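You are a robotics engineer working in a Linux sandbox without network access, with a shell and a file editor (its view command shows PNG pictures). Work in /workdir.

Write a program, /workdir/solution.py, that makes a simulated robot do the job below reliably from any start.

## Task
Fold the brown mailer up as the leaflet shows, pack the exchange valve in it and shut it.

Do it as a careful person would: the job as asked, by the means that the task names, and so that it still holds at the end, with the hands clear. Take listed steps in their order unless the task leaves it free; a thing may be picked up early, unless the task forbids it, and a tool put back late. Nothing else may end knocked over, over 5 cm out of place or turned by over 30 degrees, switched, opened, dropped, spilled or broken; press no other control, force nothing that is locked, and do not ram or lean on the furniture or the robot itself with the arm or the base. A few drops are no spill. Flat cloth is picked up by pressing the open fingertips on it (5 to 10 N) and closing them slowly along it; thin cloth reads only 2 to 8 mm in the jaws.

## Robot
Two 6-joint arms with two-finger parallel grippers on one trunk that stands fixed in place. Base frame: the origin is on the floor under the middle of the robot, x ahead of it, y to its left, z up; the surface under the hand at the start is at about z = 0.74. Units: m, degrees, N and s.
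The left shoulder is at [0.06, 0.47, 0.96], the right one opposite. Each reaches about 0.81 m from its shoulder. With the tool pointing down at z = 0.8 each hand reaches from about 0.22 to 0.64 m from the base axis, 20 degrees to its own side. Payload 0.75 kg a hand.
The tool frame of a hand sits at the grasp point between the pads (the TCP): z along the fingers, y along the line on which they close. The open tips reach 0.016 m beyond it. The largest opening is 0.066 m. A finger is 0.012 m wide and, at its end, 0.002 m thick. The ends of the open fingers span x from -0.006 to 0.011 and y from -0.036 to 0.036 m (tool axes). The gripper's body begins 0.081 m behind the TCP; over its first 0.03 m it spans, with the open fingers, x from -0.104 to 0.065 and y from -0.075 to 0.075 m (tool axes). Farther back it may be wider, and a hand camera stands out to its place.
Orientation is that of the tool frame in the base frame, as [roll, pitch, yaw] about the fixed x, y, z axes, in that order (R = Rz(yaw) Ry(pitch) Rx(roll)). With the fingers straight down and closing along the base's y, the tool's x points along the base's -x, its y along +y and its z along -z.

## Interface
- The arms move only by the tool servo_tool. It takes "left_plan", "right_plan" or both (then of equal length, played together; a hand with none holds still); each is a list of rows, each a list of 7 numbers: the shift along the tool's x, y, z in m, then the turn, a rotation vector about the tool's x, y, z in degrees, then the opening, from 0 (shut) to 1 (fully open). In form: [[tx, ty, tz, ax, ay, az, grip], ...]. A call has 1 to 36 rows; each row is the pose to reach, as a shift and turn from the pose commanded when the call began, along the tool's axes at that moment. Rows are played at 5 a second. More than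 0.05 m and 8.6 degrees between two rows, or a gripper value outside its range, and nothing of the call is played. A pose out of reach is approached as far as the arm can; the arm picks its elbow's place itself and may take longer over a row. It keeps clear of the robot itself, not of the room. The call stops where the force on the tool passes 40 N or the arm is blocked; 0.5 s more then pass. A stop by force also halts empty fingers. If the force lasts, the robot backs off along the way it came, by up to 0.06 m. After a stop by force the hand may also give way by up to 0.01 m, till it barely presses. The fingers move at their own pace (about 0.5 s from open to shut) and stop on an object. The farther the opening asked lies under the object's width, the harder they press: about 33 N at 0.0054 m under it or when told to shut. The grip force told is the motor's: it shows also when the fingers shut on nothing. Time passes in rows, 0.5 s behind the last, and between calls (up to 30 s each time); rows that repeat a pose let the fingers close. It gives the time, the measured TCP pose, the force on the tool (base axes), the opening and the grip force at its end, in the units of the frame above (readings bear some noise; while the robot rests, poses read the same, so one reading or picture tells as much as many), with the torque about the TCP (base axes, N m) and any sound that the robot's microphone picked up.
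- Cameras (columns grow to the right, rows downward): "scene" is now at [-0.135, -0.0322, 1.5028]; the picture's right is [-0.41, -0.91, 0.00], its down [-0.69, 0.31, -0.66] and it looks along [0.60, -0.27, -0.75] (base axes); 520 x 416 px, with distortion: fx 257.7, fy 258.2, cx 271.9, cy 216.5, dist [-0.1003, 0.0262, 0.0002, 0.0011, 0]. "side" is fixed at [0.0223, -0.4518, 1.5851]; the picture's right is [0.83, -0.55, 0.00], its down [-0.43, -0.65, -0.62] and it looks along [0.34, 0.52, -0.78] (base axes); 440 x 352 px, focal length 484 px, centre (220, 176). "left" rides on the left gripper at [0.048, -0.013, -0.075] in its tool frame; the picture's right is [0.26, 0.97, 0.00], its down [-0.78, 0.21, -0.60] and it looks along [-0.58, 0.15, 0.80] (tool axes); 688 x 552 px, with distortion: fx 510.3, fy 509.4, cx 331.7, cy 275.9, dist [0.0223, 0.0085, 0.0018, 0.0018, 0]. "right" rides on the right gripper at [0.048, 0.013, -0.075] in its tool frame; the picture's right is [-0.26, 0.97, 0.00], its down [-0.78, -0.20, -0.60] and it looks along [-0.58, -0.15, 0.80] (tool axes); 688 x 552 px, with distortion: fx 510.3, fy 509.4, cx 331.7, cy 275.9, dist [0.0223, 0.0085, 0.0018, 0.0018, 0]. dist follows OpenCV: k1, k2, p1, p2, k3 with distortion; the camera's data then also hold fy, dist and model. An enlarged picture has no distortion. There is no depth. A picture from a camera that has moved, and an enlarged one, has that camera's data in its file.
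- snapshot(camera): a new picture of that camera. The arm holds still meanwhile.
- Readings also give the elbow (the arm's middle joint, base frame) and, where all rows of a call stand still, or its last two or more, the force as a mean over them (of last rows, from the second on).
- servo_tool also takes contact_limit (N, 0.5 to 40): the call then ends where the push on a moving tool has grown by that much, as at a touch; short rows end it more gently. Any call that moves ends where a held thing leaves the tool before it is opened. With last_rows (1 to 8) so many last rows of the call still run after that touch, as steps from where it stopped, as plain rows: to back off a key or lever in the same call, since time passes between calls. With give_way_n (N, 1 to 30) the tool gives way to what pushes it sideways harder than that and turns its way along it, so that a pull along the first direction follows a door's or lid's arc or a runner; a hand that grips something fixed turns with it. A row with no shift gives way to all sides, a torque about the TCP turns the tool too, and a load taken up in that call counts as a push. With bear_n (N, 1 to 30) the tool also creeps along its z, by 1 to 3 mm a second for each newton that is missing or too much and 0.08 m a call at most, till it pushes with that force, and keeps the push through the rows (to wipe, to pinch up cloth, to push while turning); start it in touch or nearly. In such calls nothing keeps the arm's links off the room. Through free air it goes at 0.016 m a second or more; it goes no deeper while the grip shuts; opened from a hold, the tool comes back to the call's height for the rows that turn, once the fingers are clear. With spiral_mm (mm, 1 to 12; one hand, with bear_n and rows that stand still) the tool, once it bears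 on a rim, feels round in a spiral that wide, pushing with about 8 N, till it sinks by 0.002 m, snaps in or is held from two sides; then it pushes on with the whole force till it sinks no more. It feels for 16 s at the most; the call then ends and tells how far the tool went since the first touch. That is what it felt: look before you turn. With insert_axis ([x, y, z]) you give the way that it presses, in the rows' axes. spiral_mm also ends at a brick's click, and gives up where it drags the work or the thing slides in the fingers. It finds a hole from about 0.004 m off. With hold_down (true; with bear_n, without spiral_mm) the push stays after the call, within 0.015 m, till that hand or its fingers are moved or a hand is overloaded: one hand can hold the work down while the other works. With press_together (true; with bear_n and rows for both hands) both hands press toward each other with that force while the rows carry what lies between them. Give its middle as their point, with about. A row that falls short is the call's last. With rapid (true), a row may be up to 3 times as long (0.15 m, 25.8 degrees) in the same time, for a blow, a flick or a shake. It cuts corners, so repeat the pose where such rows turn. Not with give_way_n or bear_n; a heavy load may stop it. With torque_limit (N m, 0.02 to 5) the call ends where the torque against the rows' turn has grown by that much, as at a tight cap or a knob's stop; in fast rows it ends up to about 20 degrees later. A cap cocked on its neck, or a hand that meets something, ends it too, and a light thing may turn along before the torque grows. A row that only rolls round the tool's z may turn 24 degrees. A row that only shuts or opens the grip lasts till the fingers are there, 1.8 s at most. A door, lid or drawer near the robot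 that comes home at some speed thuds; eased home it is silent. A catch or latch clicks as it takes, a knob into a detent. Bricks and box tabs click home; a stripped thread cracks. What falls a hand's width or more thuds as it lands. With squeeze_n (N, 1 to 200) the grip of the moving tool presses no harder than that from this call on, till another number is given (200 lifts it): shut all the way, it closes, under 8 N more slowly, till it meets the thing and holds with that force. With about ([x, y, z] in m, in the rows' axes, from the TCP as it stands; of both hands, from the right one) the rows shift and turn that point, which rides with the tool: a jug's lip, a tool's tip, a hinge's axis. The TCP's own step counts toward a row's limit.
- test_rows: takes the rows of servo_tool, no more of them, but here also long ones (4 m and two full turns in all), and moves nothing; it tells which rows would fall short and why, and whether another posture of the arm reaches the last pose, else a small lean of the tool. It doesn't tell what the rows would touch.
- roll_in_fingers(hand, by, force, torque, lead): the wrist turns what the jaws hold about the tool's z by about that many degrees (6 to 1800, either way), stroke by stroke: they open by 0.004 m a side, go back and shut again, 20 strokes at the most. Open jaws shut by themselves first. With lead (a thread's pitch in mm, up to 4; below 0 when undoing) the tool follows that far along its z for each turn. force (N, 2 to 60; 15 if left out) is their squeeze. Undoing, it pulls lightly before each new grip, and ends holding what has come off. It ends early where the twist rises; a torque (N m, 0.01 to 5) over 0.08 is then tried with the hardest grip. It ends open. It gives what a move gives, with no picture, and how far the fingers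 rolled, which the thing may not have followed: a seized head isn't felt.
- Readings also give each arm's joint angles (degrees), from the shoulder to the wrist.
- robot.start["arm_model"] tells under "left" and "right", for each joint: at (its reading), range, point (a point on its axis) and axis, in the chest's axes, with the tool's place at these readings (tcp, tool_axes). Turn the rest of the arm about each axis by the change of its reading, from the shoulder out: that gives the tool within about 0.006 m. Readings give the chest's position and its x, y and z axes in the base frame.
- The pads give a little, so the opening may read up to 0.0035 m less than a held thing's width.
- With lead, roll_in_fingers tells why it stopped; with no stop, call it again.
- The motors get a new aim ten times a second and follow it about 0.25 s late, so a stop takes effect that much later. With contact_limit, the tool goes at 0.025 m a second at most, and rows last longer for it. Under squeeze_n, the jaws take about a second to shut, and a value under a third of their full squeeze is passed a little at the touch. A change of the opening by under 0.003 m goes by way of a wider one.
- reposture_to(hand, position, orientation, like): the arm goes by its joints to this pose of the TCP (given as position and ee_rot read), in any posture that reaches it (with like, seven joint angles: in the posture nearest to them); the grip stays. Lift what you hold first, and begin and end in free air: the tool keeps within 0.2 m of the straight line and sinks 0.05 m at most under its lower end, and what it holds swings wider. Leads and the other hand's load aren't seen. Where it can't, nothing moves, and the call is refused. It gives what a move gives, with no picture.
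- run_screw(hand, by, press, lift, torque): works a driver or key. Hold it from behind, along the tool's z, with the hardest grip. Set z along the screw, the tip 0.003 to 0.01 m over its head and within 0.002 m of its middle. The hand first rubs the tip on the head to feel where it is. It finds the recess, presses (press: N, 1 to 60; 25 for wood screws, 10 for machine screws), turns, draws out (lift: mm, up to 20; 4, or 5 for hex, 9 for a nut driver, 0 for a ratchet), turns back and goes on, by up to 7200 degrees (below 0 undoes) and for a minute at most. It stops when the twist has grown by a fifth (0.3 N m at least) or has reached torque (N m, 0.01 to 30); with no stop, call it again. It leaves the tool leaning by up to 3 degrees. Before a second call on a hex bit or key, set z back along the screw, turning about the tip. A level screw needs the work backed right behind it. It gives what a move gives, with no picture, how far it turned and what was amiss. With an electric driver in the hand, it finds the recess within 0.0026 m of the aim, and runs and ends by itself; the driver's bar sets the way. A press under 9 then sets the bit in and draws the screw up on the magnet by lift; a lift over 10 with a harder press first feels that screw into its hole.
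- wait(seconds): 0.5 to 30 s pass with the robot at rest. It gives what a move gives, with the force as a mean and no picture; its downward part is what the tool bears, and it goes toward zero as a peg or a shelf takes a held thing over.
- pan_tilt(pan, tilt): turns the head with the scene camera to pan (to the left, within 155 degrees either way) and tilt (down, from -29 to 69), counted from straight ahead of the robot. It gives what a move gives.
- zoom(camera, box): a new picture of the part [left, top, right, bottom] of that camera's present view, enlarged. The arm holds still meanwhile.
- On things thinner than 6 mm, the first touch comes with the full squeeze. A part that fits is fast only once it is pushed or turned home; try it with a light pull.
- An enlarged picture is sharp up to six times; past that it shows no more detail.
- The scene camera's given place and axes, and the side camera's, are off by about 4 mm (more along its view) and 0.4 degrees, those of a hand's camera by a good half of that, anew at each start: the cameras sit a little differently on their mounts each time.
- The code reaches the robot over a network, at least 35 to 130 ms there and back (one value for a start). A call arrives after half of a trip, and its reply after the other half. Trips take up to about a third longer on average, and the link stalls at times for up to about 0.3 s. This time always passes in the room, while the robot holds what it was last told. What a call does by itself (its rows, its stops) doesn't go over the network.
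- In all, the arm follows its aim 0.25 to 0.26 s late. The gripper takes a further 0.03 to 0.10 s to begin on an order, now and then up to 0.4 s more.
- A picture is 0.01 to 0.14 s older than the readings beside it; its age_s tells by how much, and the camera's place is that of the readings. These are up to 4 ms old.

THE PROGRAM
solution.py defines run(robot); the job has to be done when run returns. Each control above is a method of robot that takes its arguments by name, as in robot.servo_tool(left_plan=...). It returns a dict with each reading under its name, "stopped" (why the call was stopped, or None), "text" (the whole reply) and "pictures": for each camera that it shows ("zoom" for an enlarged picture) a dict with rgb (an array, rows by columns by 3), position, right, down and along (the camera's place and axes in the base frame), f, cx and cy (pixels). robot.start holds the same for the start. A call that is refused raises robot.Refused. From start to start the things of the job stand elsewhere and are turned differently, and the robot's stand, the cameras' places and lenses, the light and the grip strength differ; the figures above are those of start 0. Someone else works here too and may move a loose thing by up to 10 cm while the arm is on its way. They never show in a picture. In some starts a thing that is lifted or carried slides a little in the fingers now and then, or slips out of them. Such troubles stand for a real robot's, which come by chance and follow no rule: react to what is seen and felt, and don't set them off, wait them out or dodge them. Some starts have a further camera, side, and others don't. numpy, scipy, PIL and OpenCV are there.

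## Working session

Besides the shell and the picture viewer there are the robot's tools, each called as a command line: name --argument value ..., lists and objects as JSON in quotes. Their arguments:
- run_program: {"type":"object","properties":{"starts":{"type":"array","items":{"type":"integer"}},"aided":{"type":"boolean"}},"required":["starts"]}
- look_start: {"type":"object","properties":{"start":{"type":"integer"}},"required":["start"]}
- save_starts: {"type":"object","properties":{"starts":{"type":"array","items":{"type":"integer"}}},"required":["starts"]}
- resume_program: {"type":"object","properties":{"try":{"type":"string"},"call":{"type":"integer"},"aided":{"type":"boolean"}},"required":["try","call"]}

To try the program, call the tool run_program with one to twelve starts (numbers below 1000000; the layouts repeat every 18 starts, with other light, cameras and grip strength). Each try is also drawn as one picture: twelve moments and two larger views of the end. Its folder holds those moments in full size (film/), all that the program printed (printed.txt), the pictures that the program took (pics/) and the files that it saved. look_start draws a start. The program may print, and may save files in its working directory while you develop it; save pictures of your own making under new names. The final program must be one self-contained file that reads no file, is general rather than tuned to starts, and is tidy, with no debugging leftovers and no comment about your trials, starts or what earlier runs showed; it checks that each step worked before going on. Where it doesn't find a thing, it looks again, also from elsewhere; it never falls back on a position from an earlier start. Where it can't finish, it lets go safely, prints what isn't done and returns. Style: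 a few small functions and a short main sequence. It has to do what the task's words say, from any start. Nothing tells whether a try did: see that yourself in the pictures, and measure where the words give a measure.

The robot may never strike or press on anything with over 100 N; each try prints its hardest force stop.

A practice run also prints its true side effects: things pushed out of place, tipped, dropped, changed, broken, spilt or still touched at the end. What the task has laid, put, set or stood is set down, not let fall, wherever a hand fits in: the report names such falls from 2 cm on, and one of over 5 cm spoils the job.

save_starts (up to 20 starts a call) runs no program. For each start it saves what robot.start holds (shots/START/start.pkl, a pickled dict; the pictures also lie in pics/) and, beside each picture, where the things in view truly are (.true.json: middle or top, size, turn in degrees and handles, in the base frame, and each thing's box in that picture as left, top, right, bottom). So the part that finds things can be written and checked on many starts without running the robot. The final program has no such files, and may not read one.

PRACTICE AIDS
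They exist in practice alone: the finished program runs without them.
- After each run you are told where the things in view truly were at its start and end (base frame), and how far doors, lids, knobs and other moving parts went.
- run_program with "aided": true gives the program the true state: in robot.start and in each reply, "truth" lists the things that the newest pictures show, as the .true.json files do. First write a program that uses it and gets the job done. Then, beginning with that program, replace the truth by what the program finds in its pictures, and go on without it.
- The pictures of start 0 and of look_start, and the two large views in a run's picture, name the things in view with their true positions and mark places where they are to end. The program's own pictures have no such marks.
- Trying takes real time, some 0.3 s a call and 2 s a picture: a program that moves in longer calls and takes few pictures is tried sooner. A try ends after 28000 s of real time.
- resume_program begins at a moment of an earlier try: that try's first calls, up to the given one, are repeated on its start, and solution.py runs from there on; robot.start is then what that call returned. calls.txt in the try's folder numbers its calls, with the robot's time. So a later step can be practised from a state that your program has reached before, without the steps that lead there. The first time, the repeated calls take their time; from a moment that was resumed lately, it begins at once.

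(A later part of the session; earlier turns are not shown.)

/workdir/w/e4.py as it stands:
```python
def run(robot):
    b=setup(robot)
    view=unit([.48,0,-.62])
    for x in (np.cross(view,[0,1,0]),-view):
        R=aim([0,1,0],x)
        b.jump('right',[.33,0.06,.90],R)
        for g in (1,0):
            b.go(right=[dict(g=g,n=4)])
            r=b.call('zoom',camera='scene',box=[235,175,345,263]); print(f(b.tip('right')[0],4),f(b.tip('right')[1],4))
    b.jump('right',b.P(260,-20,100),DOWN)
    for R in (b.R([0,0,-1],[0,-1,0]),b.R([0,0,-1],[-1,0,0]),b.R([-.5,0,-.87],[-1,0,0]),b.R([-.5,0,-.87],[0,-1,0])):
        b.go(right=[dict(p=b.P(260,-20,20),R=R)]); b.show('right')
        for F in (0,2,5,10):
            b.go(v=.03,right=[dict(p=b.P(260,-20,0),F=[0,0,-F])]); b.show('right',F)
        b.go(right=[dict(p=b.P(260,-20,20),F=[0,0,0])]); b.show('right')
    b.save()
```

```bash
cd /workdir && cat p/c_steps.py
```

```text
# ---------------------------------------------------------------- moves

FREE = dict(force=(0, 0, 0), rows=2)
WALL_PLACE, VALVE_ASIDE = place(420, 0, -90), place(576, -290, -90)


def corner(R, grip=0, toward=(0, 0, -1)):
    """From the middle of the fingertips to the lowest inner corner of the finger that lies that way."""
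    y = R[:, 1] * np.sign(R[:, 1] @ toward + 1e-9)
    return y * grip / 2 + R[:, 0] * (2.5 + 6 * np.clip(-10 * R[2, 0], -1, 1))


def rest_place(side):
    return vec(side * 290, -15, 200)


def enter(c, side, R, flip=False):
    """Takes up an orientation out at the side, where the hand has room to swing."""
    for detour in (tool(side, 25), tool(side, 50), None):
        try:
            return c.jump(side, c.box @ pose(rest_place(side), R), flip)
        except c.robot.Refused:
            if detour is None:
                raise
            c.jump(side, c.box @ pose(rest_place(side) + (0, 0, 30), detour))


def grab(c, side, way, least=1, most=4.5):
    """Goes along the waypoints, shuts the jaws and checks that they hold something of the right width."""
    c.move({side: way + [dict(grip=0, rows=5), dict(rows=2)]})
    if not least < c.width(side) < most:
        raise Trouble(f'the {NAME[side]} hand has missed its grip')
    c.arms[side].holds = least


def back_off(c, s):
    """Sets the valve down if the hand holds it, lets go and goes out of the way, back along the fingers."""
    arm = c.arms[s]
    loaded, arm.holds = 20 < arm.holds < c.width(s), 0
    if loaded:
        c.move({s: [dict(by=vec(0, 0, 12 - c.aim(s)[2, 3]), grip=0)]}, contact_limit=15)
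    T = c.aim(s)
    if np.linalg.norm(T[:3, 3] - rest_place(s)) > 60:
        c.move({s: [dict(grip=min(JAWS, arm.grip + 15 * (arm.grip > 1)), rows=3), dict(T=T @ pose((0, 0, -75))),
                    dict(by=vec(s * 40, 0, 50)), dict(p=rest_place(s))]}, speed=100, squeeze_n=200)
    enter(c, s, tool(s, 25))


def withdraw(c):
    """Takes both hands out of the way after a step has gone wrong; one that is held up tries again."""
    for arm in c.arms.values():
        arm.holds *= 20 < arm.holds < c.width(arm.side)
        arm.rest(c.reading)
    busy = list(SIDES)
    for s in 3 * SIDES:
        try:
            if s in busy:
                back_off(c, s)
                busy.remove(s)
        except (Trouble, c.robot.Refused):
            for arm in c.arms.values():
                arm.rest(c.reading)


def press(c, spots, force):
    """Puts shut fingertips on the card and presses; spots gives a point and an orientation for each hand."""
    ways = {}
    for s, (spot, R) in spots.items():
        enter(c, s, R)
        p = vec(0, 0, 2 * abs(R[2, 1])) + spot - corner(R)
        ways[s] = [dict(p=(p[0] + s * 40, p[1] - 30, 125), grip=0), dict(p=p + (0, 0, 10)), dict(p=p, speed=30),
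                   dict(force=(0, 0, -force), rows=3)]
    c.move(ways)


def hold_bottom(c, s, force=22):
    press(c, {s: ((s * 22, -15, CARD), tool(s, 29, -7, 180))}, force)


def let_go(c, *sides):
    c.move({s: [FREE, dict(by=vec(0, 0, 10), speed=50), dict(by=vec(s * 40, -25, 110)), dict(p=rest_place(s), speed=190)]
            for s in sides})


def slide(c, goal, forces):
    """Both hands move on as they are, and take the blank along."""
    step = np.linalg.inv(c.box) @ goal
    ways = {}
    for s in SIDES:
        T = step @ c.aim(s)
        rub = -.4 * forces[s][2] * unit(T[:3, 3] - c.aim(s)[:3, 3])
        ways[s] = [dict(force=forces[s] + rub, rows=3), dict(T=T, rows=20), dict(force=forces[s], rows=2)]
    c.move(ways, speed=190)
    c.box = goal


def drag(c, goal):
    """Slides the mailer over the table, with the fingertips on two spots that are in easy reach all the way."""
    blank = c.angles['back'] < 20
    flat = ((128, 0), (195, 0), (0, 0), (64, 0), (122, 85), (108, 185))[:6 if blank else 2]
    spots = np.array([(s * x, y, CARD) if c.angles['outer', s] < 45 else (s * 95, -25, 61) for s in SIDES for x, y in flat])
    x, y, _ = np.stack([carry(T, spots) for T in (c.box, goal)]).T
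    left, right = ((np.hypot(x - 360, y + 140 * s) + 20 * (290 - x).clip(0)).max(1) for s in SIDES)
    cost = left[:, None] + right + 20 * (255 - (y[:, None] - y).min(2)).clip(0)
    R = rz((heading(goal) - heading(c.box)) / 2)
    best = np.unravel_index(cost.argmin(), cost.shape)
    press(c, {s: (spots[k], R @ tool(s, 29, 10 if blank else -5)) for s, k in zip(SIDES, best)}, 6)
    slide(c, goal, {s: (0, 0, -6) for s in SIDES})
    let_go(c, *SIDES)


def scoop(side, lean, back=0):
    """Closing along X with the camera to the back, leaned so that the outer finger is a ramp."""
    return ry(side * lean) @ tool(side, 0, back, 90)


def push_edge(c, side, spot, R):
    """Sets the outer fingertip on the table and pushes it against a cut edge; the other hand takes up the push.

    Gives the way from the spot on the edge to the middle of the fingertips.
    """
    inward, hold = vec(-side, 0, 0), c.box[:3, :3].T @ c.arms[-side].force
    off = -corner(R, 40, -inward)
    start = spot - 5 * inward + off
    enter(c, side, R, flip=True)
    c.move({side: [dict(p=start + (0, 0, 110), grip=40), dict(p=start + (0, 0, 8)), dict(p=start, speed=20),
                   dict(force=(0, 0, -5), rows=2)]})
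    off[2] = c.tips(side)[2, 3]
    c.move({side: [dict(p=spot - 5 * inward + off, force=4 * inward - (0, 0, 5), rows=2), dict(p=spot + off, rows=3),
                   dict(force=13 * inward - (0, 0, 5), rows=4)],
            -side: [dict(rows=5), dict(force=hold - 8 * inward, rows=4)]})
    tell(c,'push',SIDES)
    return off


def raise_wing(c):
    """Lifts the left wing by friction: the fingertip keeps pushing on its edge and swings up round the crease."""
    wing, spot = ('wing', LEFT), vec(-136, 188, 0)
    press(c, {RIGHT: ((-5, 185, CARD), tool(RIGHT, 35, -15))}, 15)
    off, way = push_edge(c, LEFT, spot, scoop(LEFT, 15, 4)), [dict(force=(13, 0, 0), rows=2)]
    for a in range(3, 40, 3):
        T = folded(wing, {wing: a})
        way.append(dict(p=carry(T, spot) + off, force=T[:3, :3] @ (13, 0, np.interp(a, (0, 15, 25, 45), (1.3, 4.3, 4.3, 2.4)))))
    c.move({LEFT: way + [dict(rows=8)]}); tell(c,'pried',SIDES)
    c.move({LEFT: [FREE, dict(by=vec(-30, 0, 25), speed=80), dict(by=vec(-30, 0, 80)), dict(p=rest_place(LEFT))],
            RIGHT: [dict(force=(0, 0, -15), rows=2)]})
    let_go(c, RIGHT)


def wing_grasp(back, wing, depth=111):
    T = folded(('wing', LEFT), {'back': back, ('wing', LEFT): wing})
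    return T @ pose((-depth, 182, CARD / 2), rx(-90) @ tool(LEFT, 78))


def fold_back(c):
    press(c, {RIGHT: ((-30, -10, CARD), tool(RIGHT, 25, -3, 15))}, 15)
    T = wing_grasp(0, 36)
    R = T[:3, :3]
    under = vec(-112, 182, 1) - corner(R, 56)
    enter(c, LEFT, R, flip=True)
    grab(c, LEFT, [dict(p=under + (-45, 0, 70), grip=56), dict(p=under + (-40, 0, 8)), dict(p=under + (-35, 0, 0), speed=30),
                   dict(p=under, speed=50), dict(T=T, grip=0, rows=7)])
    tell(c,'pinch',SIDES)

    def at(a, lift, down):
        return dict(T=wing_grasp(a, np.interp(a, (10, 45, 90, 145), (36, 3, 0, -18))), force=rx(a) @ (0, -down, lift))

    c.move({LEFT: [at(a, np.interp(a, (0, 15, 25, 45), (.5, 3, 3, 1.6)), -1) for a in range(3, 82, 3)]}); tell(c,'80',SIDES)
    slide(c, WALL_PLACE, {LEFT: (0, -1.5, 0), RIGHT: (0, 0, -6)}); tell(c,'slid',SIDES)
    c.move({LEFT: [at(81, 1.5, 4)]})
    let_go(c, RIGHT)
    c.move({LEFT: [at(a, 1.5, np.interp(a, (95, 152), (5, 2))) for a in range(84, 153, 4)]}); tell(c,'over',[LEFT])
    press(c, {RIGHT: ((20, 11, 34), tool(RIGHT, 25, 5))}, 3); tell(c,'touch',SIDES)
    c.move({RIGHT: [dict(by=vec(0, -7, -12), force=(0, 0, -6), speed=20), dict(rows=3)]}); tell(c,'F6',SIDES)
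    c.move({RIGHT: [dict(force=(0, 0, -12), rows=3), dict(rows=3)]}); tell(c,'F12',SIDES)
    c.call('wait', seconds=12); tell(c,'held',[RIGHT])
    c.move({RIGHT: [FREE, dict(by=vec(0, 10, 20), speed=50)]})
    let_go(c, RIGHT)
    c.move({LEFT: [at(a, 0, 3) for a in range(148, 87, -6)] + [at(85, 0, 0)]})
    c.move({LEFT: [dict(grip=40, rows=3), dict(by=vec(-70, 0, 0)), dict(p=rest_place(LEFT))]}); tell(c,'off',[LEFT])


def tipped(angle):
    """The blank tipped up about its back crease."""
    R = rx(-angle)
    return pose((0, 59, 0) - R @ (0, 59, 0), R)


def raise_front(c):
    hold = wing_grasp(c.angles['back'], 5)
    enter(c, LEFT, hold[:3, :3], flip=True)
    grab(c, LEFT, [dict(p=hold[:3, 3] - (70, 0, 0), grip=45), dict(T=hold, speed=80)])
    c.move({LEFT: [dict(T=tipped(a) @ hold) for a in range(3, 31, 3)]}); tell(c,'tipped',[LEFT])

    def at(tip, a, down=0):
        T = tipped(tip) @ folded('front', {'front': a}) @ pose((40, -84, CARD / 2), rx(90) @ tool(RIGHT))
        return dict(T=T, force=(0, 0, -down))

    T = at(15, 21)['T']
    enter(c, RIGHT, T[:3, :3])
    grab(c, RIGHT, [dict(p=T[:3, 3] + (190, 25, 80), grip=JAWS), dict(p=T[:3, 3] + (140, 12, 8)), dict(T=T)])
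    tell(c,'both',SIDES)
    c.move({RIGHT: [at(15 - k, 21 + 3 * k, 3) for k in range(1, 16)],
             LEFT: [dict(T=wing_grasp(c.angles['back'] - 30 + 2.8 * k, 5)) for k in range(1, 16)]})
    c.move({LEFT: [dict(T=wing_grasp(86, 5)), dict(grip=45, rows=3), dict(by=vec(-70, 0, 0)), dict(p=rest_place(LEFT))]})
    c.move({RIGHT: [at(0, a, 3) for a in range(69, 109, 3)]})
    c.call('wait', seconds=2)
    c.move({RIGHT: [at(0, a, 1) for a in range(100, 59, -5)] + [dict(grip=25, force=(0, 0, 0), rows=3), dict(by=vec(0, -22, 40)),
                    dict(by=vec(60, 0, 80)), dict(p=rest_place(RIGHT))]})


def fold_front(c):
    press(c, {RIGHT: ((108, 14, CARD), tool(RIGHT, 40))}, 14)
    R = tool(LEFT, 10, -20)
    enter(c, LEFT, R)

    def at(a, push=0):
        T = folded('front', {'front': a})
        return dict(p=carry(T, (35, -104, 0)) - corner(R, 25, (0, -1, 0)), force=T[:3, 2] * push)

    first = at(30)['p']
    c.move({LEFT: [dict(p=(-120, -130, 150), grip=25), dict(p=first + (0, 0, 60)), dict(p=first, speed=80)]
            + [at(a, 3.5 * (a > 45)) for a in range(36, 157, 6)]}); tell(c,'over',SIDES)
    c.move({LEFT: [at(156, 8), dict(rows=3)]}); tell(c,'F8',SIDES)
    c.call('wait', seconds=12); tell(c,'held',[LEFT])
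    c.move({LEFT: [at(a) for a in range(145, 69, -15)]
            + [dict(by=vec(0, -10, 45)), dict(p=(-150, -110, 150)), dict(p=rest_place(LEFT))]})
    let_go(c, RIGHT)


def on_ear(c, wall, s, angle, push=0):
    """A low-lying finger behind an ear's end; pushed higher up, the wall would tip and jam the ear on the side."""
    def blend(start, end):
        return np.interp(angle, (30, 130), (start, end))

    T = folded((wall + ' ear', s), {wall: blend(c.angles[wall], min(84, c.angles[wall])), (wall + ' ear', s): angle})
    if wall == 'back':
        spot, R = (s * 134, 92, -6), rz(blend(0, -35 * s)) @ tool(s, blend(58, 55))
    else:
        spot, R = (s * blend(140, 134), blend(-77, -88), -6), tool(s, 54)
    return dict(p=carry(T, spot), R=R, force=T[:3, 2] * push)


def fold_ears(c, s):
    hold_bottom(c, -s)
    for wall in ('back', 'front'):
        if c.angles[wall + ' ear', s] > 78:
            continue
        first = on_ear(c, wall, s, -50)
        enter(c, s, first['R'], flip=True)
        c.move({s: [{**first, 'by': vec(s * 60, 0, 70), 'grip': 0}, {**first, 'by': vec(s * 25, 0, 15)}, first]
                + [on_ear(c, wall, s, a, 1.5) for a in range(-32, 159, 10)]}, speed=100)
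        tell(c,wall,[s]); c.call('wait', seconds=7); tell(c,'held',[s])
        c.move({s: [on_ear(c, wall, s, a) for a in range(145, 69, -15)] + [dict(by=vec(s * 50, 0, 60)), dict(p=rest_place(s))]})
    let_go(c, -s)


def square_walls(c, s):
    """Pushes the walls up so that their ears sink below the side wall's top; the lid's wing stays clear of the side."""
    enter(c, s, tool(s, 35))
    c.move({s: [dict(p=(s * 175, 115, 135), grip=0), dict(p=(s * 118, 115, 125)), dict(p=(s * 118, 65, 125), speed=60),
                dict(rows=3), dict(p=(s * 118, 90, 125), speed=40), dict(p=(s * 180, 90, 135)), dict(p=(s * 160, -105, 135)),
                dict(p=(s * 60, -105, 42)), dict(p=(s * 60, -61, 42), speed=60), dict(rows=3),
                dict(p=(s * 60, -75, 42), speed=30), dict(p=(s * 100, -100, 130)), dict(p=rest_place(s))]})


def lift_side(c, s):
    """Wedges a finger under the edge of a flat side and breaks the crease of its outer wall."""
    def at(a):
        return dict(p=carry(folded(('outer', s), {('outer', s): a}), (s * 197, -5, 0)) + off, force=(0, 0, 0))

    hold_bottom(c, -s, 18)
    off = push_edge(c, s, vec(s * 219, -5, 0), scoop(s, 45))
    c.move({s: [at(a) for a in range(3, 76, 4)] + [dict(rows=5)], -s: [dict(force=(0, 0, -18), rows=10)]}); fine(c,s,'lifted')
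    c.move({s: [at(a) for a in range(65, 19, -9)] + [dict(by=vec(s * 70, 0, 40)), dict(p=rest_place(s))]})
    let_go(c, -s)


def on_side(s, angles, r, R, push=0, gap=None):
    """A fingertip on an inner wall, r from its crease; with gap, the other finger is so far behind the outer wall."""
    T = folded(('inner', s), dict(zip(side_creases(s), angles)))
    p = carry(T, (s * (163 + r), -25, 0))
    grip = 0 if gap is None else min(JAWS, (gap + max(0, 99.8 - s * p[0])) / abs(R[0, 1]))
    return dict(p=p - corner(R, grip, (-s, 0, 0)), R=R, grip=grip, force=push * T[:3, 2])


def crease_side(c, s):
    """Pushes a side wall up and breaks the crease at its top, by a push close to that crease."""
    R, (outer, top, inner) = scoop(s, 50), (c.angles[name] for name in side_creases(s))
    start = on_side(s, (max(3, outer - 10), top, inner), 44, R)
    hold_bottom(c, -s)
    square_walls(c, s); fine(c,s,'squared')
    enter(c, s, R, flip=True)
    c.move({s: [{**start, 'by': vec(s * 50, 0, 15)}, {**start, 'speed': 60}]
            + [on_side(s, (a, top + 5, inner + 5), 40, R, 1.5) for a in np.linspace(outer, 90, 10)]}); fine(c,s,'outer up')
    c.move({s: [{**on_side(s, (90, 8, 10), 11, R), 'speed': 60}] + [on_side(s, (90, a, 14), 11, R, 10) for a in range(16, 89, 8)]}); fine(c,s,'arc')
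    c.move({s: [dict(force=(-s * 4, 0, -22), rows=3), dict(rows=2)]})
    c.call('wait', seconds=7); fine(c,s,'bar')
    c.move({s: [FREE, dict(by=vec(s * 10, 0, 15), speed=60), dict(p=(s * 175, -25, 85), speed=80), dict(p=rest_place(s))]})
    let_go(c, -s)


def roll_side(c, s):
    """Rolls the inner wall down between the fingers, pinches the two walls together and works the tabs home."""
    outer, top, inner = (c.angles[name] for name in side_creases(s))
    bend, R = top + inner, scoop(s, 15, 4)
    start = on_side(s, (outer - 14, 52, bend - 52), 35, R, gap=JAWS)
    way = [{**start, 'by': vec(s * 30, 0, 25)}, {**start, 'speed': 60}]
    way += [on_side(s, (outer - 14 + (104 - outer) * k, 52 + 12 * k, bend - 52), 35, R, 1.5, JAWS) for k in np.linspace(.2, 1, 5)]
    hold_bottom(c, -s)
    enter(c, s, scoop(s, -10, 4))
    c.move({s: way}); fine(c,s,'up')
    way = []
    for a in np.linspace(bend + 20, 175, 12):
        top = np.interp(a, (76, 100, 155, 178), (66, 86, 86, 68))
        way.append(on_side(s, (90, top, a - top), np.interp(a, (105, 150), (35, 45)),
                           scoop(s, np.interp(a, (90, 140), (15, 3)), 4), 3, np.interp(a, (105, 130), (25, 0))))
    grab(c, s, way + [dict(grip=0, by=vec(s * 2, 0, 1), rows=4)], 6, 21); fine(c,s,'pinch')
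    c.move({s: [dict(rows=3)]}, squeeze_n=14)
    for force, down in ((13, 1), (19, 1), (19, 3), (19, 3)):
        if c.tips(s)[2, 3] > 14:
            c.move({s: [dict(force=(0, 0, -force), by=vec(0, 0, -down), rows=3)]}); fine(c,s,'slid')
    c.move({s: [dict(force=(0, 0, -10), rows=5), dict(R=scoop(s, -7, 4), rows=6), dict(rows=3)]}, squeeze_n=200); fine(c,s,'rocked')
    c.move({s: [dict(p=(*c.aim(s)[:2, 3], c.tips(s)[2, 3]), force=(0, 0, 0), rows=3), dict(R=scoop(s, 0, 4), grip=20, rows=4),
                dict(rows=2)]}); fine(c,s,'open')
    R = tool(s, 5, -8)
    p = vec(s * 91, -25, 62) - R[:, 0] * 2.5
    c.move({s: [dict(by=vec(0, 0, 75)), dict(p=p + (0, 0, 20), R=R, grip=0), dict(p=p, speed=40),
                dict(force=(0, 0, -25), rows=4), dict(rows=6)]}); fine(c,s,'pressed')
    let_go(c, s)
    let_go(c, -s)


def on_valve(where, lean, back=0, up=0):
    """The right hand's pose with its fingers round the valve's middle, or that much to the back and above."""
    along = pose((where[0, 3], where[1, 3], 0), rz((heading(where) + 90) % 180 - 90))
    return along @ pose((0, back, up + 23), rx(lean)) @ pose((0, 0, -11), tool(RIGHT))


def take_valve(c, lean):
    """Grips the valve by its middle, having looked again from just above it; gives its place."""
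    c.jump(RIGHT, c.box @ on_valve(find_valve(c), lean, up=115))
    here = find_valve(c)
    c.move({RIGHT: [dict(T=on_valve(here, lean, up=100), grip=JAWS), dict(rows=2), dict(T=on_valve(here, lean, up=45))]})
    c.move({RIGHT: [dict(T=on_valve(here, lean), speed=25)]}, contact_limit=18)
    grab(c, RIGHT, [dict(rows=2)], 31, 39); tell(c,'grip',[RIGHT])
    return here


def set_valve_aside(c):
    here, there = take_valve(c, 0), np.linalg.inv(c.box) @ VALVE_ASIDE
    c.move({RIGHT: [dict(T=on_valve(here, 0, up=14), force=(0, 0, 3), speed=50), dict(T=on_valve(there, 0, up=14)),
                    dict(T=on_valve(there, 0), force=(0, 0, 0), speed=30), dict(rows=2)]}); tell(c,'set',[RIGHT])
    c.move({RIGHT: [dict(grip=JAWS, rows=4), dict(by=vec(0, 0, 130))]})
    c.jump(RIGHT, place(345, -290, -90) @ pose((0, 0, 200), tool(RIGHT, 25)))


def on_flap(c, s, angle, down=0):
    T = folded('flap', {**c.angles, 'flap': angle}) @ pose((s * 52, 253, CARD / 2), rx(-90) @ tool(s, 58))
    return dict(T=T, force=(0, 0, -down))


def take_flap(c, s):
    T = on_flap(c, s, c.angles['flap'])['T']
    enter(c, s, T[:3, :3], flip=True)
    grab(c, s, [dict(T=T @ pose((0, 0, -70)), grip=50), dict(T=T, speed=80)])
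    c.move({s: [on_flap(c, s, c.angles['flap'], 7)]}); tell(c,'flap held',[s])


def leave_flap(c, s):
    c.move({s: [FREE, dict(grip=25, rows=3), dict(T=c.aim(s) @ pose((0, 0, -70))), dict(p=rest_place(s))]})


def fold_flap(c, s):
    c.move({s: [on_flap(c, s, a, np.interp(a, (0, 100), (8, 5))) for a in range(5, 101, 5)]}); tell(c,'100',[s])
    c.call('wait', seconds=3)
    c.move({s: [on_flap(c, s, a, 5) for a in range(94, 53, -5)]})
    c.angles['flap'] = 54


def fold_wing(c, s):
    wing = ('wing', s)

    def held(a):
        return folded(wing, {**c.angles, wing: a}) @ pose((s * 111, 190, CARD / 2), rx(-90) @ tool(s, 78))

    def squeezed(a, push=0):
        p = carry(folded(wing, {wing: a}), (s * 124, 183, 0))
        grip = p[2] + np.interp(a, (100, 130), (14, -2))
        T = folded('lid', c.angles) @ pose(p - (0, 0, grip / 2), rx(-90) @ tool(s, 78))
        return dict(T=T, grip=grip, force=(-s * push * np.sin(np.radians(a)), 0, 0))

    T = held(c.angles[wing])
    enter(c, s, T[:3, :3], flip=True)
    grab(c, s, [dict(T=T @ pose((0, 0, -70)), grip=50), dict(T=T, speed=80)]); tell(c,'wing held',SIDES)
    c.move({s: [dict(T=held(a)) for a in range(5, 106, 5)]}); tell(c,'105',SIDES)
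    c.call('wait', seconds=3)
    c.move({s: [dict(T=held(a)) for a in range(99, 53, -5)] + [dict(grip=25, rows=3), dict(T=held(54) @ pose((0, 0, -45)))]})
    c.move({s: [{**squeezed(54), 'by': vec(s * 45, 0, 0)}] + [squeezed(a, 5) for a in range(52, 153, 5)],
            -s: [dict(rows=12), dict(force=(s * 3, 0, -7), rows=5)]}, speed=100); tell(c,'155',SIDES)
    c.call('wait', seconds=7); tell(c,'155',SIDES)
    c.move({s: [squeezed(a) for a in range(140, 109, -15)] + [{**squeezed(90), 'grip': JAWS, 'by': vec(0, -6, 0), 'rows': 3},
                dict(by=vec(s * 70, 0, 0)), dict(p=rest_place(s))], -s: [dict(force=(0, 0, -5), rows=3)]})


def pack(c):
    """Carries the valve low over the table to the box's side, then over the wall and down between the walls."""
    def at(back, up, **more):
        return dict(T=on_valve(np.eye(4), 13, back, up), **more)

    here = take_valve(c, 13)
    c.move({RIGHT: [dict(T=on_valve(here, 13, up=15), force=(0, 0, 3), speed=50)]})
    if here[0, 3] > 130:
        c.move({RIGHT: [dict(by=vec(max(0, 280 - here[0, 3]), 0, 0)), at(-22, 15, by=vec(280, 0, 0))]})
        look(c)
    c.move({RIGHT: [dict(by=vec(0, 0, 65)), at(-22, 80), at(-22, 35, speed=80), at(6, 12, speed=60),
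                    at(6, 3, force=(0, 0, 0), speed=20), dict(rows=2)]}); tell(c,'set',[RIGHT])
    c.move({RIGHT: [dict(grip=46, rows=4), at(-2, 40, speed=60), at(-35, 80), dict(p=rest_place(RIGHT))]})


def fold_lid_side(c, s):
    """One hand holds the tuck flap, and folds it if it is still flat; the other folds the wing."""
    take_flap(c, -s)
    if c.angles['flap'] < 40:
        fold_flap(c, -s)
    fold_wing(c, s)
    leave_flap(c, -s)


BACKSTOP = vec(55, 65.3, 45)


def on_lid(lid, flap, back=90):
    """A point on the outside of the tuck flap, and one on the lid near its front edge."""
    angles = {'back': back, 'lid': lid, 'flap': flap}
    return carry(folded('flap', angles), (10, 269, -1)), carry(folded('lid', angles), (10, 209, -1))


def fingers_at(point, finger, lean, grip, force=(0, 0, 0)):
    """The left hand, leaned to the front, with its front (-1) or its back (1) fingertip at a point."""
    R = tool(LEFT, 12, -lean)
    return dict(p=point - finger * R[:, 1] * grip / 2, R=R, grip=grip, force=force)


def tuck(c):
    """Leans the lid over by its flap, bends the flap in between the fingers and lowers it behind the front wall."""
    def led(lid, flap, push=0, pull=0, back=90):
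        force = rx(back + lid + flap) @ (0, pull, push)
        return fingers_at(on_lid(lid, flap, back)[0], -1, np.interp(lid, (50, 80), (22, 45)),
                          np.interp(lid, (50, 58), (48, 0)), force)

    def forked(lid, flap):
        low, high = on_lid(lid, flap)
        _, y, z = high - low
        return fingers_at(low, -1, np.degrees(np.arctan2(z, y)), np.hypot(y, z), rx(90 + lid) @ (0, -2.5, 1.5))

    lid = c.angles['lid']
    first = led(lid, c.angles['flap'] - 5, back=c.angles['back'])
    enter(c, LEFT, first['R'])
    c.move({LEFT: [{**first, 'p': (-130, first['p'][1], max(200, first['p'][2] + 60))}, {**first, 'by': vec(0, 0, 20)},
                   {**first, 'speed': 60}]}); tell(c,'ready',SIDES)
    way = [led(max(lid, a), flap, push) for a, flap, push in ((4, 60, 1.5), (8, 74, 2.5), (12, 84, 3.5))]
    way += [led(a, flap, 3.8, np.sign(48 - lid)) for a, flap in np.linspace((max(lid, 12), 84), (48, 95), 9)[1:]]
    trace(c, {LEFT: way + [forked(a, flap) for a, flap in np.linspace((48, 95), (56, 111), 5)[1:]],
            RIGHT: [dict(rows=7), dict(p=BACKSTOP, rows=4), dict(force=(0, -1.5, 0), rows=2)]}, 4, speed=100)
    c.move({LEFT: [forked(a, 111) for a in range(58, 71, 3)]}, speed=60); tell(c,'in',SIDES)
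    c.move({LEFT: [fingers_at(on_lid(70, 90)[1], 1, 36, 44, (0, 0, -2)), fingers_at(on_lid(77, 90)[1], 1, 22, 48, (0, 0, -2))]},
           speed=50); tell(c,'let',SIDES)


def shut(c):
    """The right hand backs the box up; the left tucks the flap in, unless it is in already, and presses the lid home."""
    def pressing(lid, grip, force):
        return fingers_at(on_lid(lid, 90)[1], 1, 22, grip, (0, 0, -force))

    enter(c, RIGHT, rz(min(28, -63 - heading(c.box))) @ tool(RIGHT, 52))
    c.move({RIGHT: [dict(p=BACKSTOP + (130, 30, 40), grip=0), dict(p=BACKSTOP + (0, 17, 0))]})
    if c.angles['lid'] > 60 and c.angles['flap'] > 80:
        enter(c, LEFT, tool(LEFT, 12, -22))
        c.move({LEFT: [{**pressing(35, 48, 0), 'by': vec(-100, 0, 30)}, pressing(45, 48, 0), pressing(60, 48, 0)]})
    else:
        tuck(c)
    c.move({LEFT: [pressing(83, 48, 2), pressing(91, 48, 4), {**pressing(91, 33, 5), 'rows': 4}], RIGHT: [FREE]}, speed=50); tell(c,'pressed',SIDES)
    c.call('wait', seconds=10); tell(c,'held',SIDES)
    c.move({LEFT: [{**pressing(90, 48, 0), 'rows': 4}, dict(by=vec(0, 0, 25), speed=40), dict(by=vec(0, 0, 50)), dict(p=rest_place(LEFT))],
            RIGHT: [dict(by=vec(0, 15, 0), speed=50), dict(by=vec(130, 15, 40)), dict(p=rest_place(RIGHT))]})
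```

```bash
cd /workdir && cat p/d_main.py p/dev.py p/e4.py p/e9.py mk
```

```text
# ---------------------------------------------------------------- the job

# Where the mailer stands for each part of the work, and how far from there it may be.
FLAT_STAGE, WALL_STAGE, LID_STAGE = (place(306, 0, -90), 12), (WALL_PLACE, 40), (place(392, -3, -92), 22)
# A side's three creases when it is flat, lifted, creased, half rolled and latched.
SIDE_STATES = ((3, 3, 3), (35, 5, 5), (50, 52, 15), (50, 40, 65), (90, 90, 90))
# The lid and its flap: sprung back to various angles, partly tucked in, and shut.
LID_STATES = ((3, 55), (22, 57), (42, 58), (62, 58), (82, 58), (76, 98), (91, 89))


def centre(c, where, slack):
    """Slides the mailer to a place unless it is near there, or a half-folded side leaves nowhere to press."""
    for _ in range(2):
        if apart(c.box, where) > slack and not any(10 < c.angles['outer', s] < 80 for s in SIDES):
            drag(c, where)
            look(c)


def ensure(c, job, stage, step, done, tries=6):
    """Does a step, again if need be, until done() finds that it has worked."""
    for _ in range(tries):
        try:
            if stage:
                centre(c, *stage)
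            step()
        except (Trouble, c.robot.Refused) as trouble:
            print(f'{job}: {trouble}')
            withdraw(c)
        if done():
            return note('done: '+job)
    raise Trouble(f'could not {job}')


def fold(c, job, stage, step, goals):
    """Makes sure of a fold; goals gives, for each crease, the least angle that will do and the usual one."""
    def done():
        before, usual = {name: c.angles[name] for name in goals}, {name: goals[name][1] for name in goals}
        partly = [{**usual, name: before[name]} for name in goals if usual[name] > before[name] + 30]
        look(c, before, usual, *partly[:2 * (len(partly) > 1)])
        return all(c.angles[name] >= least for name, (least, _) in goals.items())

    ensure(c, job, stage, step, done)


def prepare(c):
    def valve_aside():
        look(c)
        find_valve(c)
        return np.linalg.norm((c.valve - VALVE_ASIDE)[:3, 3]) < 30

    survey(c); started(c)
    for s in SIDES:
        if not any(calibrate(c, s) for _ in range(3)):
            raise Trouble(f'could not calibrate the {NAME[s]} arm')
    ensure(c, 'set the valve aside', None, lambda: set_valve_aside(c), valve_aside, tries=6)


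def fold_walls(c):
    def back():
        if c.angles['wing', LEFT] < 10:
            fold(c, 'lift a wing', FLAT_STAGE, lambda: raise_wing(c), {('wing', LEFT): (10, 26)})
        fold_back(c)

    fold(c, 'fold the back wall up', FLAT_STAGE, back, 
         {'back': (72, 88), ('wing', LEFT): (-90, 2), **{('back ear', s): (-90, -28) for s in SIDES}})
    fold(c, 'lift the front wall', WALL_STAGE, lambda: raise_front(c), 
         {'front': (35, 55), 'back': (60, 88), **{('back ear', s): (-90, -22) for s in SIDES}})
    fold(c, 'fold the front wall up', WALL_STAGE, lambda: fold_front(c), 
         {'front': (74, 88), **{('front ear', s): (-90, -12) for s in SIDES}})
    for s in SIDES:
        fold(c, f'fold the {NAME[s]} ears in', (WALL_PLACE, 28), lambda: fold_ears(c, s),
             {('back ear', s): (72, 89), ('front ear', s): (72, 89), 'back': (60, 85), 'front': (55, 79)})


def fold_side(c, s):
    def step():
        outer, top, inner = (c.angles[name] for name in side_creases(s))
        (lift_side if outer < 15 else crease_side if outer + top + inner < 85 else roll_side)(c, s)

    def latched():
        around = {name: c.angles[name] for name in ('front', 'back', ('front ear', s), ('back ear', s))}
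        look(c, *({**around, **dict(zip(side_creases(s), state))} for state in SIDE_STATES))
        return c.angles['outer', s] > 82 and c.angles['top', s] + c.angles['inner', s] > 160

    ensure(c, f'roll the {NAME[s]} side into its slots', WALL_STAGE, step, latched, tries=9)


def pack_and_shut(c):
    def packed():
        look(c)
        valve = find_valve(c); note('valve in box',f(xyyaw(valve)))
        return np.all(abs(carry(valve, block((-66, 66), (-25, 25), (0,)))) < (94, 60, 1))

    def closed():
        c.call('wait', seconds=3)
        c.angles['back'] = 90
        look(c, *({'lid': lid, 'flap': flap} for lid, flap in LID_STATES))
        return c.angles['lid'] > 83 and c.angles['flap'] > 72

    ensure(c, 'pack the valve', LID_STAGE, lambda: pack(c), packed, tries=6)
    for s in SIDES:
        fold(c, f'fold the tuck flap and the {NAME[s]} wing', LID_STAGE, lambda: fold_lid_side(c, s),
             {'flap': (40, 54), ('wing', s): (80, 92)})
    ensure(c, 'shut the lid', LID_STAGE, lambda: shut(c), closed)


def run(robot):
    c = Cell(robot)
    try:
        prepare(c)
        fold_walls(c)
        for s in SIDES:
            fold_side(c, s)
        pack_and_shut(c)
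        c.call('wait',seconds=5); look(c); print('ALL DONE')
    except (Trouble, robot.Refused) as trouble:
        print(f'Not finished: {trouble}')
        withdraw(c)


# ---- dev only
import pickle,base64,os,time
def f(v,n=0):
    v=np.round(np.array(v,float),n); return (v.astype(int) if n==0 else v).tolist()
TN={'front':'front wall','back':'back wall','lid':'lid','flap':'tuck flap'}
for s_ in SIDES:
    for k_,n_ in (('front ear','front ear'),('back ear','back ear'),('outer','outer wall'),('top','wall top'),('inner','inner wall'),('wing','lid wing')): TN[k_,s_]=NAME[s_]+' '+n_
SHORT={k:(k if isinstance(k,str) else NAME[k[1]][0].upper()+''.join(w[0] for w in k[0].split())) for k in TN}
_print=print; LOUD=False; HELP=False
def note(*a):
    with open('log.txt','a') as o: _print(*a,file=o)
    if LOUD: _print(*a)
def print(*a):
    note('!!',*a)
    if not LOUD: _print(*a)
_call=Cell.call
def keep(c,r=None):
    with open('states.pkl','ab') as o: pickle.dump((c.n,pickle.dumps(({s:vars(a) for s,a in c.arms.items()},{k:v for k,v in vars(c).items() if k not in('robot','reading','arms','overview')})),r),o)
def call_(self,control,**a):
    r=_call(self,control,**a); self.n=getattr(self,'n',0)+1
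    if 'truth' in r:
        old=getattr(self,'truth',{}); self.truth={**old,**{t['name'].replace('brown mailer ',''):t for t in r['truth']}}; self.seen={t['name'].replace('brown mailer ','') for t in r['truth']}
        for k in('brown mailer','exchange valve'):
            if k in old and np.linalg.norm(np.subtract(old[k]['centre'],self.truth[k]['centre']))>.015: note('   [%d %s %s moved %s>%s yaw %s tilt %s]'%(self.n,control,k,old[k]['centre'],self.truth[k]['centre'],self.truth[k]['yaw'],self.truth[k]['tilt']))
    for l in r.get('text','').split('\n'):
        if l.startswith('heard') or 'short' in l: note('   [%d %s]'%(self.n,l[:150]))
    if r.get('stopped'): note('   [%d stop: %s]'%(self.n,r['stopped'][:110]))
    keep(self,{k:v for k,v in r.items() if k not in('pictures','truth','text')})
    return r
Cell.call=call_
LAST={}
def restore(robot):
    r=robot.start; key=vec(*r['left_position'],*r['right_position'],r['time_s']/1000)
    name,_,blob=min(RESUME,key=lambda e:np.abs(key-e[1]).sum()); note('resume',name)
    c=Cell(robot); arms,rest=pickle.loads(base64.b64decode(blob)); rest['name']=name
    for s in SIDES: vars(c.arms[s]).update(arms[s])
    vars(c).update(rest); c.overview=zoom(c,OVERVIEW); tell(c,'resumed'); return c
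def true_state(c):
    t=c.truth; m=t['brown mailer']; yaw=m['yaw']
    if 'left outer wall' in c.seen and 'right outer wall' in c.seen:
        d=np.subtract(t['right outer wall']['centre'],t['left outer wall']['centre']); y=np.degrees(np.arctan2(d[1],d[0]))
        if abs(y-yaw)<1.5: yaw=y
    return (1000*m['centre'][0],1000*m['centre'][1],yaw),{k:t[n]['now'] for k,n in TN.items() if n in t}
def xyyaw(T): return vec(T[0,3],T[1,3],heading(T))
def started(c):
    if hasattr(c,'truth'): c.W=c.box@np.linalg.inv(place(*true_state(c)[0])); note('start',f(xyyaw(c.box),1),'true',f(true_state(c)[0],1))
def off(c): return f(xyyaw(np.linalg.inv(c.box)@c.W@place(*true_state(c)[0])),1)
def tell(c,tag='',hands=()):
    if not hasattr(c,'W'): return note(c.n,tag,*['|%s err%s w%.1f'%(NAME[h][0],f(c.tips(h)[:3,3]-c.aim(h)[:3,3]),c.width(h)) for h in hands])
    p,a=true_state(c); m=c.truth['brown mailer']
    s='%d %s off%s%s %s'%(c.n,tag,off(c),' tilt%s'%m['tilt'] if m['tilt'] else '',' '.join('%s%s%d'%(SHORT[k],'=' if TN[k] in c.seen else '~',round(v)) for k,v in a.items() if abs(v-LAST.get(k,0))>1.4))
    LAST.update({k:v for k,v in a.items() if abs(v-LAST.get(k,0))>1.4})
    for h in hands: s+=' |%s err%s F%s w%.1f'%(NAME[h][0],f(c.tips(h)[:3,3]-c.aim(h)[:3,3]),f(c.box[:3,:3].T@c.reading[NAME[h]+'_force']),c.width(h))
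    note(s.replace(', ',','))
_look=look
def look(c,*guesses):
    before=c.box,dict(c.angles)
    try: _look(c,*guesses); bad=False
    except Trouble as e:
        if not(HELP and hasattr(c,'W')): raise
        bad=True; note('VISION LOST',e)
    with open('looks.pkl','ab') as o: pickle.dump(dict(n=c.n,before=before,guesses=guesses,after=(c.box,c.angles),head=c.head,W=getattr(c,'W',None),true=true_state(c) if hasattr(c,'W') else None,seen=getattr(c,'seen',None)),o)
    if not hasattr(c,'W'): return note(c.n,'look',f(xyyaw(c.box),1),' '.join('%s=%d'%(SHORT[k],v) for k,v in c.angles.items() if abs(v)>3))
    p,a=true_state(c); err={k:c.angles[k]-a[k] for k in a}
    tell(c,'LOOK %s q%.2f {%s}'%(f(p),c.quality,' '.join('%s%s%+d'%(SHORT[k],'' if TN[k] in c.seen else '~',round(v)) for k,v in err.items() if abs(v)>3.5)))
    if np.abs(off(c)).max()>4 or any(abs(v)>15 and TN[k] in c.seen and k[0] not in('top','inner') for k,v in err.items()): note('VISION OFF')
    if HELP and(bad or np.abs(off(c)).max()>4 or any(abs(v)>15 and TN[k] in c.seen and k[0] not in('top','inner') for k,v in err.items())):
        note('VISION FAIL, truth used'); c.box=c.W@place(*p); c.angles={**c.angles,**{k:v for k,v in a.items() if TN[k] in c.seen or bad}}
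    keep(c)
_agreement=agreement
def agreement(*a):
    Cell.quality=_agreement(*a); return Cell.quality
def trace(c,ways,every=2,speed=150,hands=None,side=None):
    rows={s:c.steps(s,w,speed) for s,w in ways.items()}; n=max(map(len,rows.values()))
    for i in range(0,n,every):
        c.move({s:[dict(T=T,grip=g,force=F,speed=1e4) for T,g,F in (r+r[-1:]*n)[i:min(n,i+every)]] for s,r in rows.items()})
        fine(c,-side,'r%d'%(i+every),side) if side else tell(c,'r%d'%(i+every),hands or list(ways))
def fine(c,h,tag='',s=None):
    s=s or h
    if not hasattr(c,'W'): return tell(c,tag,[h])
    a=true_state(c)[1]; T=folded(('inner',s),a); p=carry(T,(s*222.3,0,1.5))
    note(('%d %s o%.0f t%.0f i%.0f tab x%.1f z%.1f f%.0f b%.0f ears %.0f %.0f w%.1f tips%s F%s off%s %s'%(c.n,tag,a['outer',s],a['top',s],a['inner',s],s*p[0],p[2],a['front'],a['back'],a['front ear',s],a['back ear',s],c.width(h),f(c.tips(h)[:3,3]),f(c.box[:3,:3].T@c.reading[NAME[h]+'_force']),off(c),'' if TN['inner',s] in c.seen else 'UNSEEN')).replace(', ',','))


_run=run
def run(robot):
    import traceback
    try: _run(robot)
    except Exception: note(traceback.format_exc()); _print('crash, see log')


_ens=ensure
def ensure(c,job,stage,step,done,tries=6): return _ens(c,job,stage,step,done,min(tries,4))
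def run(robot):
    c=restore(robot); c.angles['back ear',LEFT]=88
    let_go(c,RIGHT)
    try:
        for s in SIDES:
            fold(c, f'fold the {NAME[s]} ears in', (WALL_PLACE, 28), lambda: fold_ears(c, s),
                 {('back ear', s): (72, 89), ('front ear', s): (72, 89), 'back': (60, 85), 'front': (55, 79)})
        fold_side(c,LEFT)
    except Trouble as e: note(e)
    take_valve(c,13)
#!/bin/bash
# mk file.py [rundir call]...
cd /workdir; cat p/a_base.py p/b_*.py p/dev.py p/c_steps.py p/d_main.py "$1" > solution.py; shift
if [ -n "$1" ]; then python - "$@" >> solution.py <<'P'
import pickle,base64,glob,sys
out=[]
for d,n in zip(sys.argv[1::2],sys.argv[2::2]):
    o=open(glob.glob('runs/'+d)[0]+'/states.pkl','rb'); S={}; R={}
    try:
        while 1:
            k,s,r=pickle.load(o); S[k]=s
            if r and 'left_position' in r: R[k]=r
    except EOFError: pass
    n=int(n); r=R[max(k for k in R if k<=n)]
    out.append((d+':'+str(n),list(r['left_position'])+list(r['right_position'])+[r['time_s']/1000],base64.b64encode(S[n])))
print('RESUME=',out)
P
fi
python -m py_compile solution.py
```

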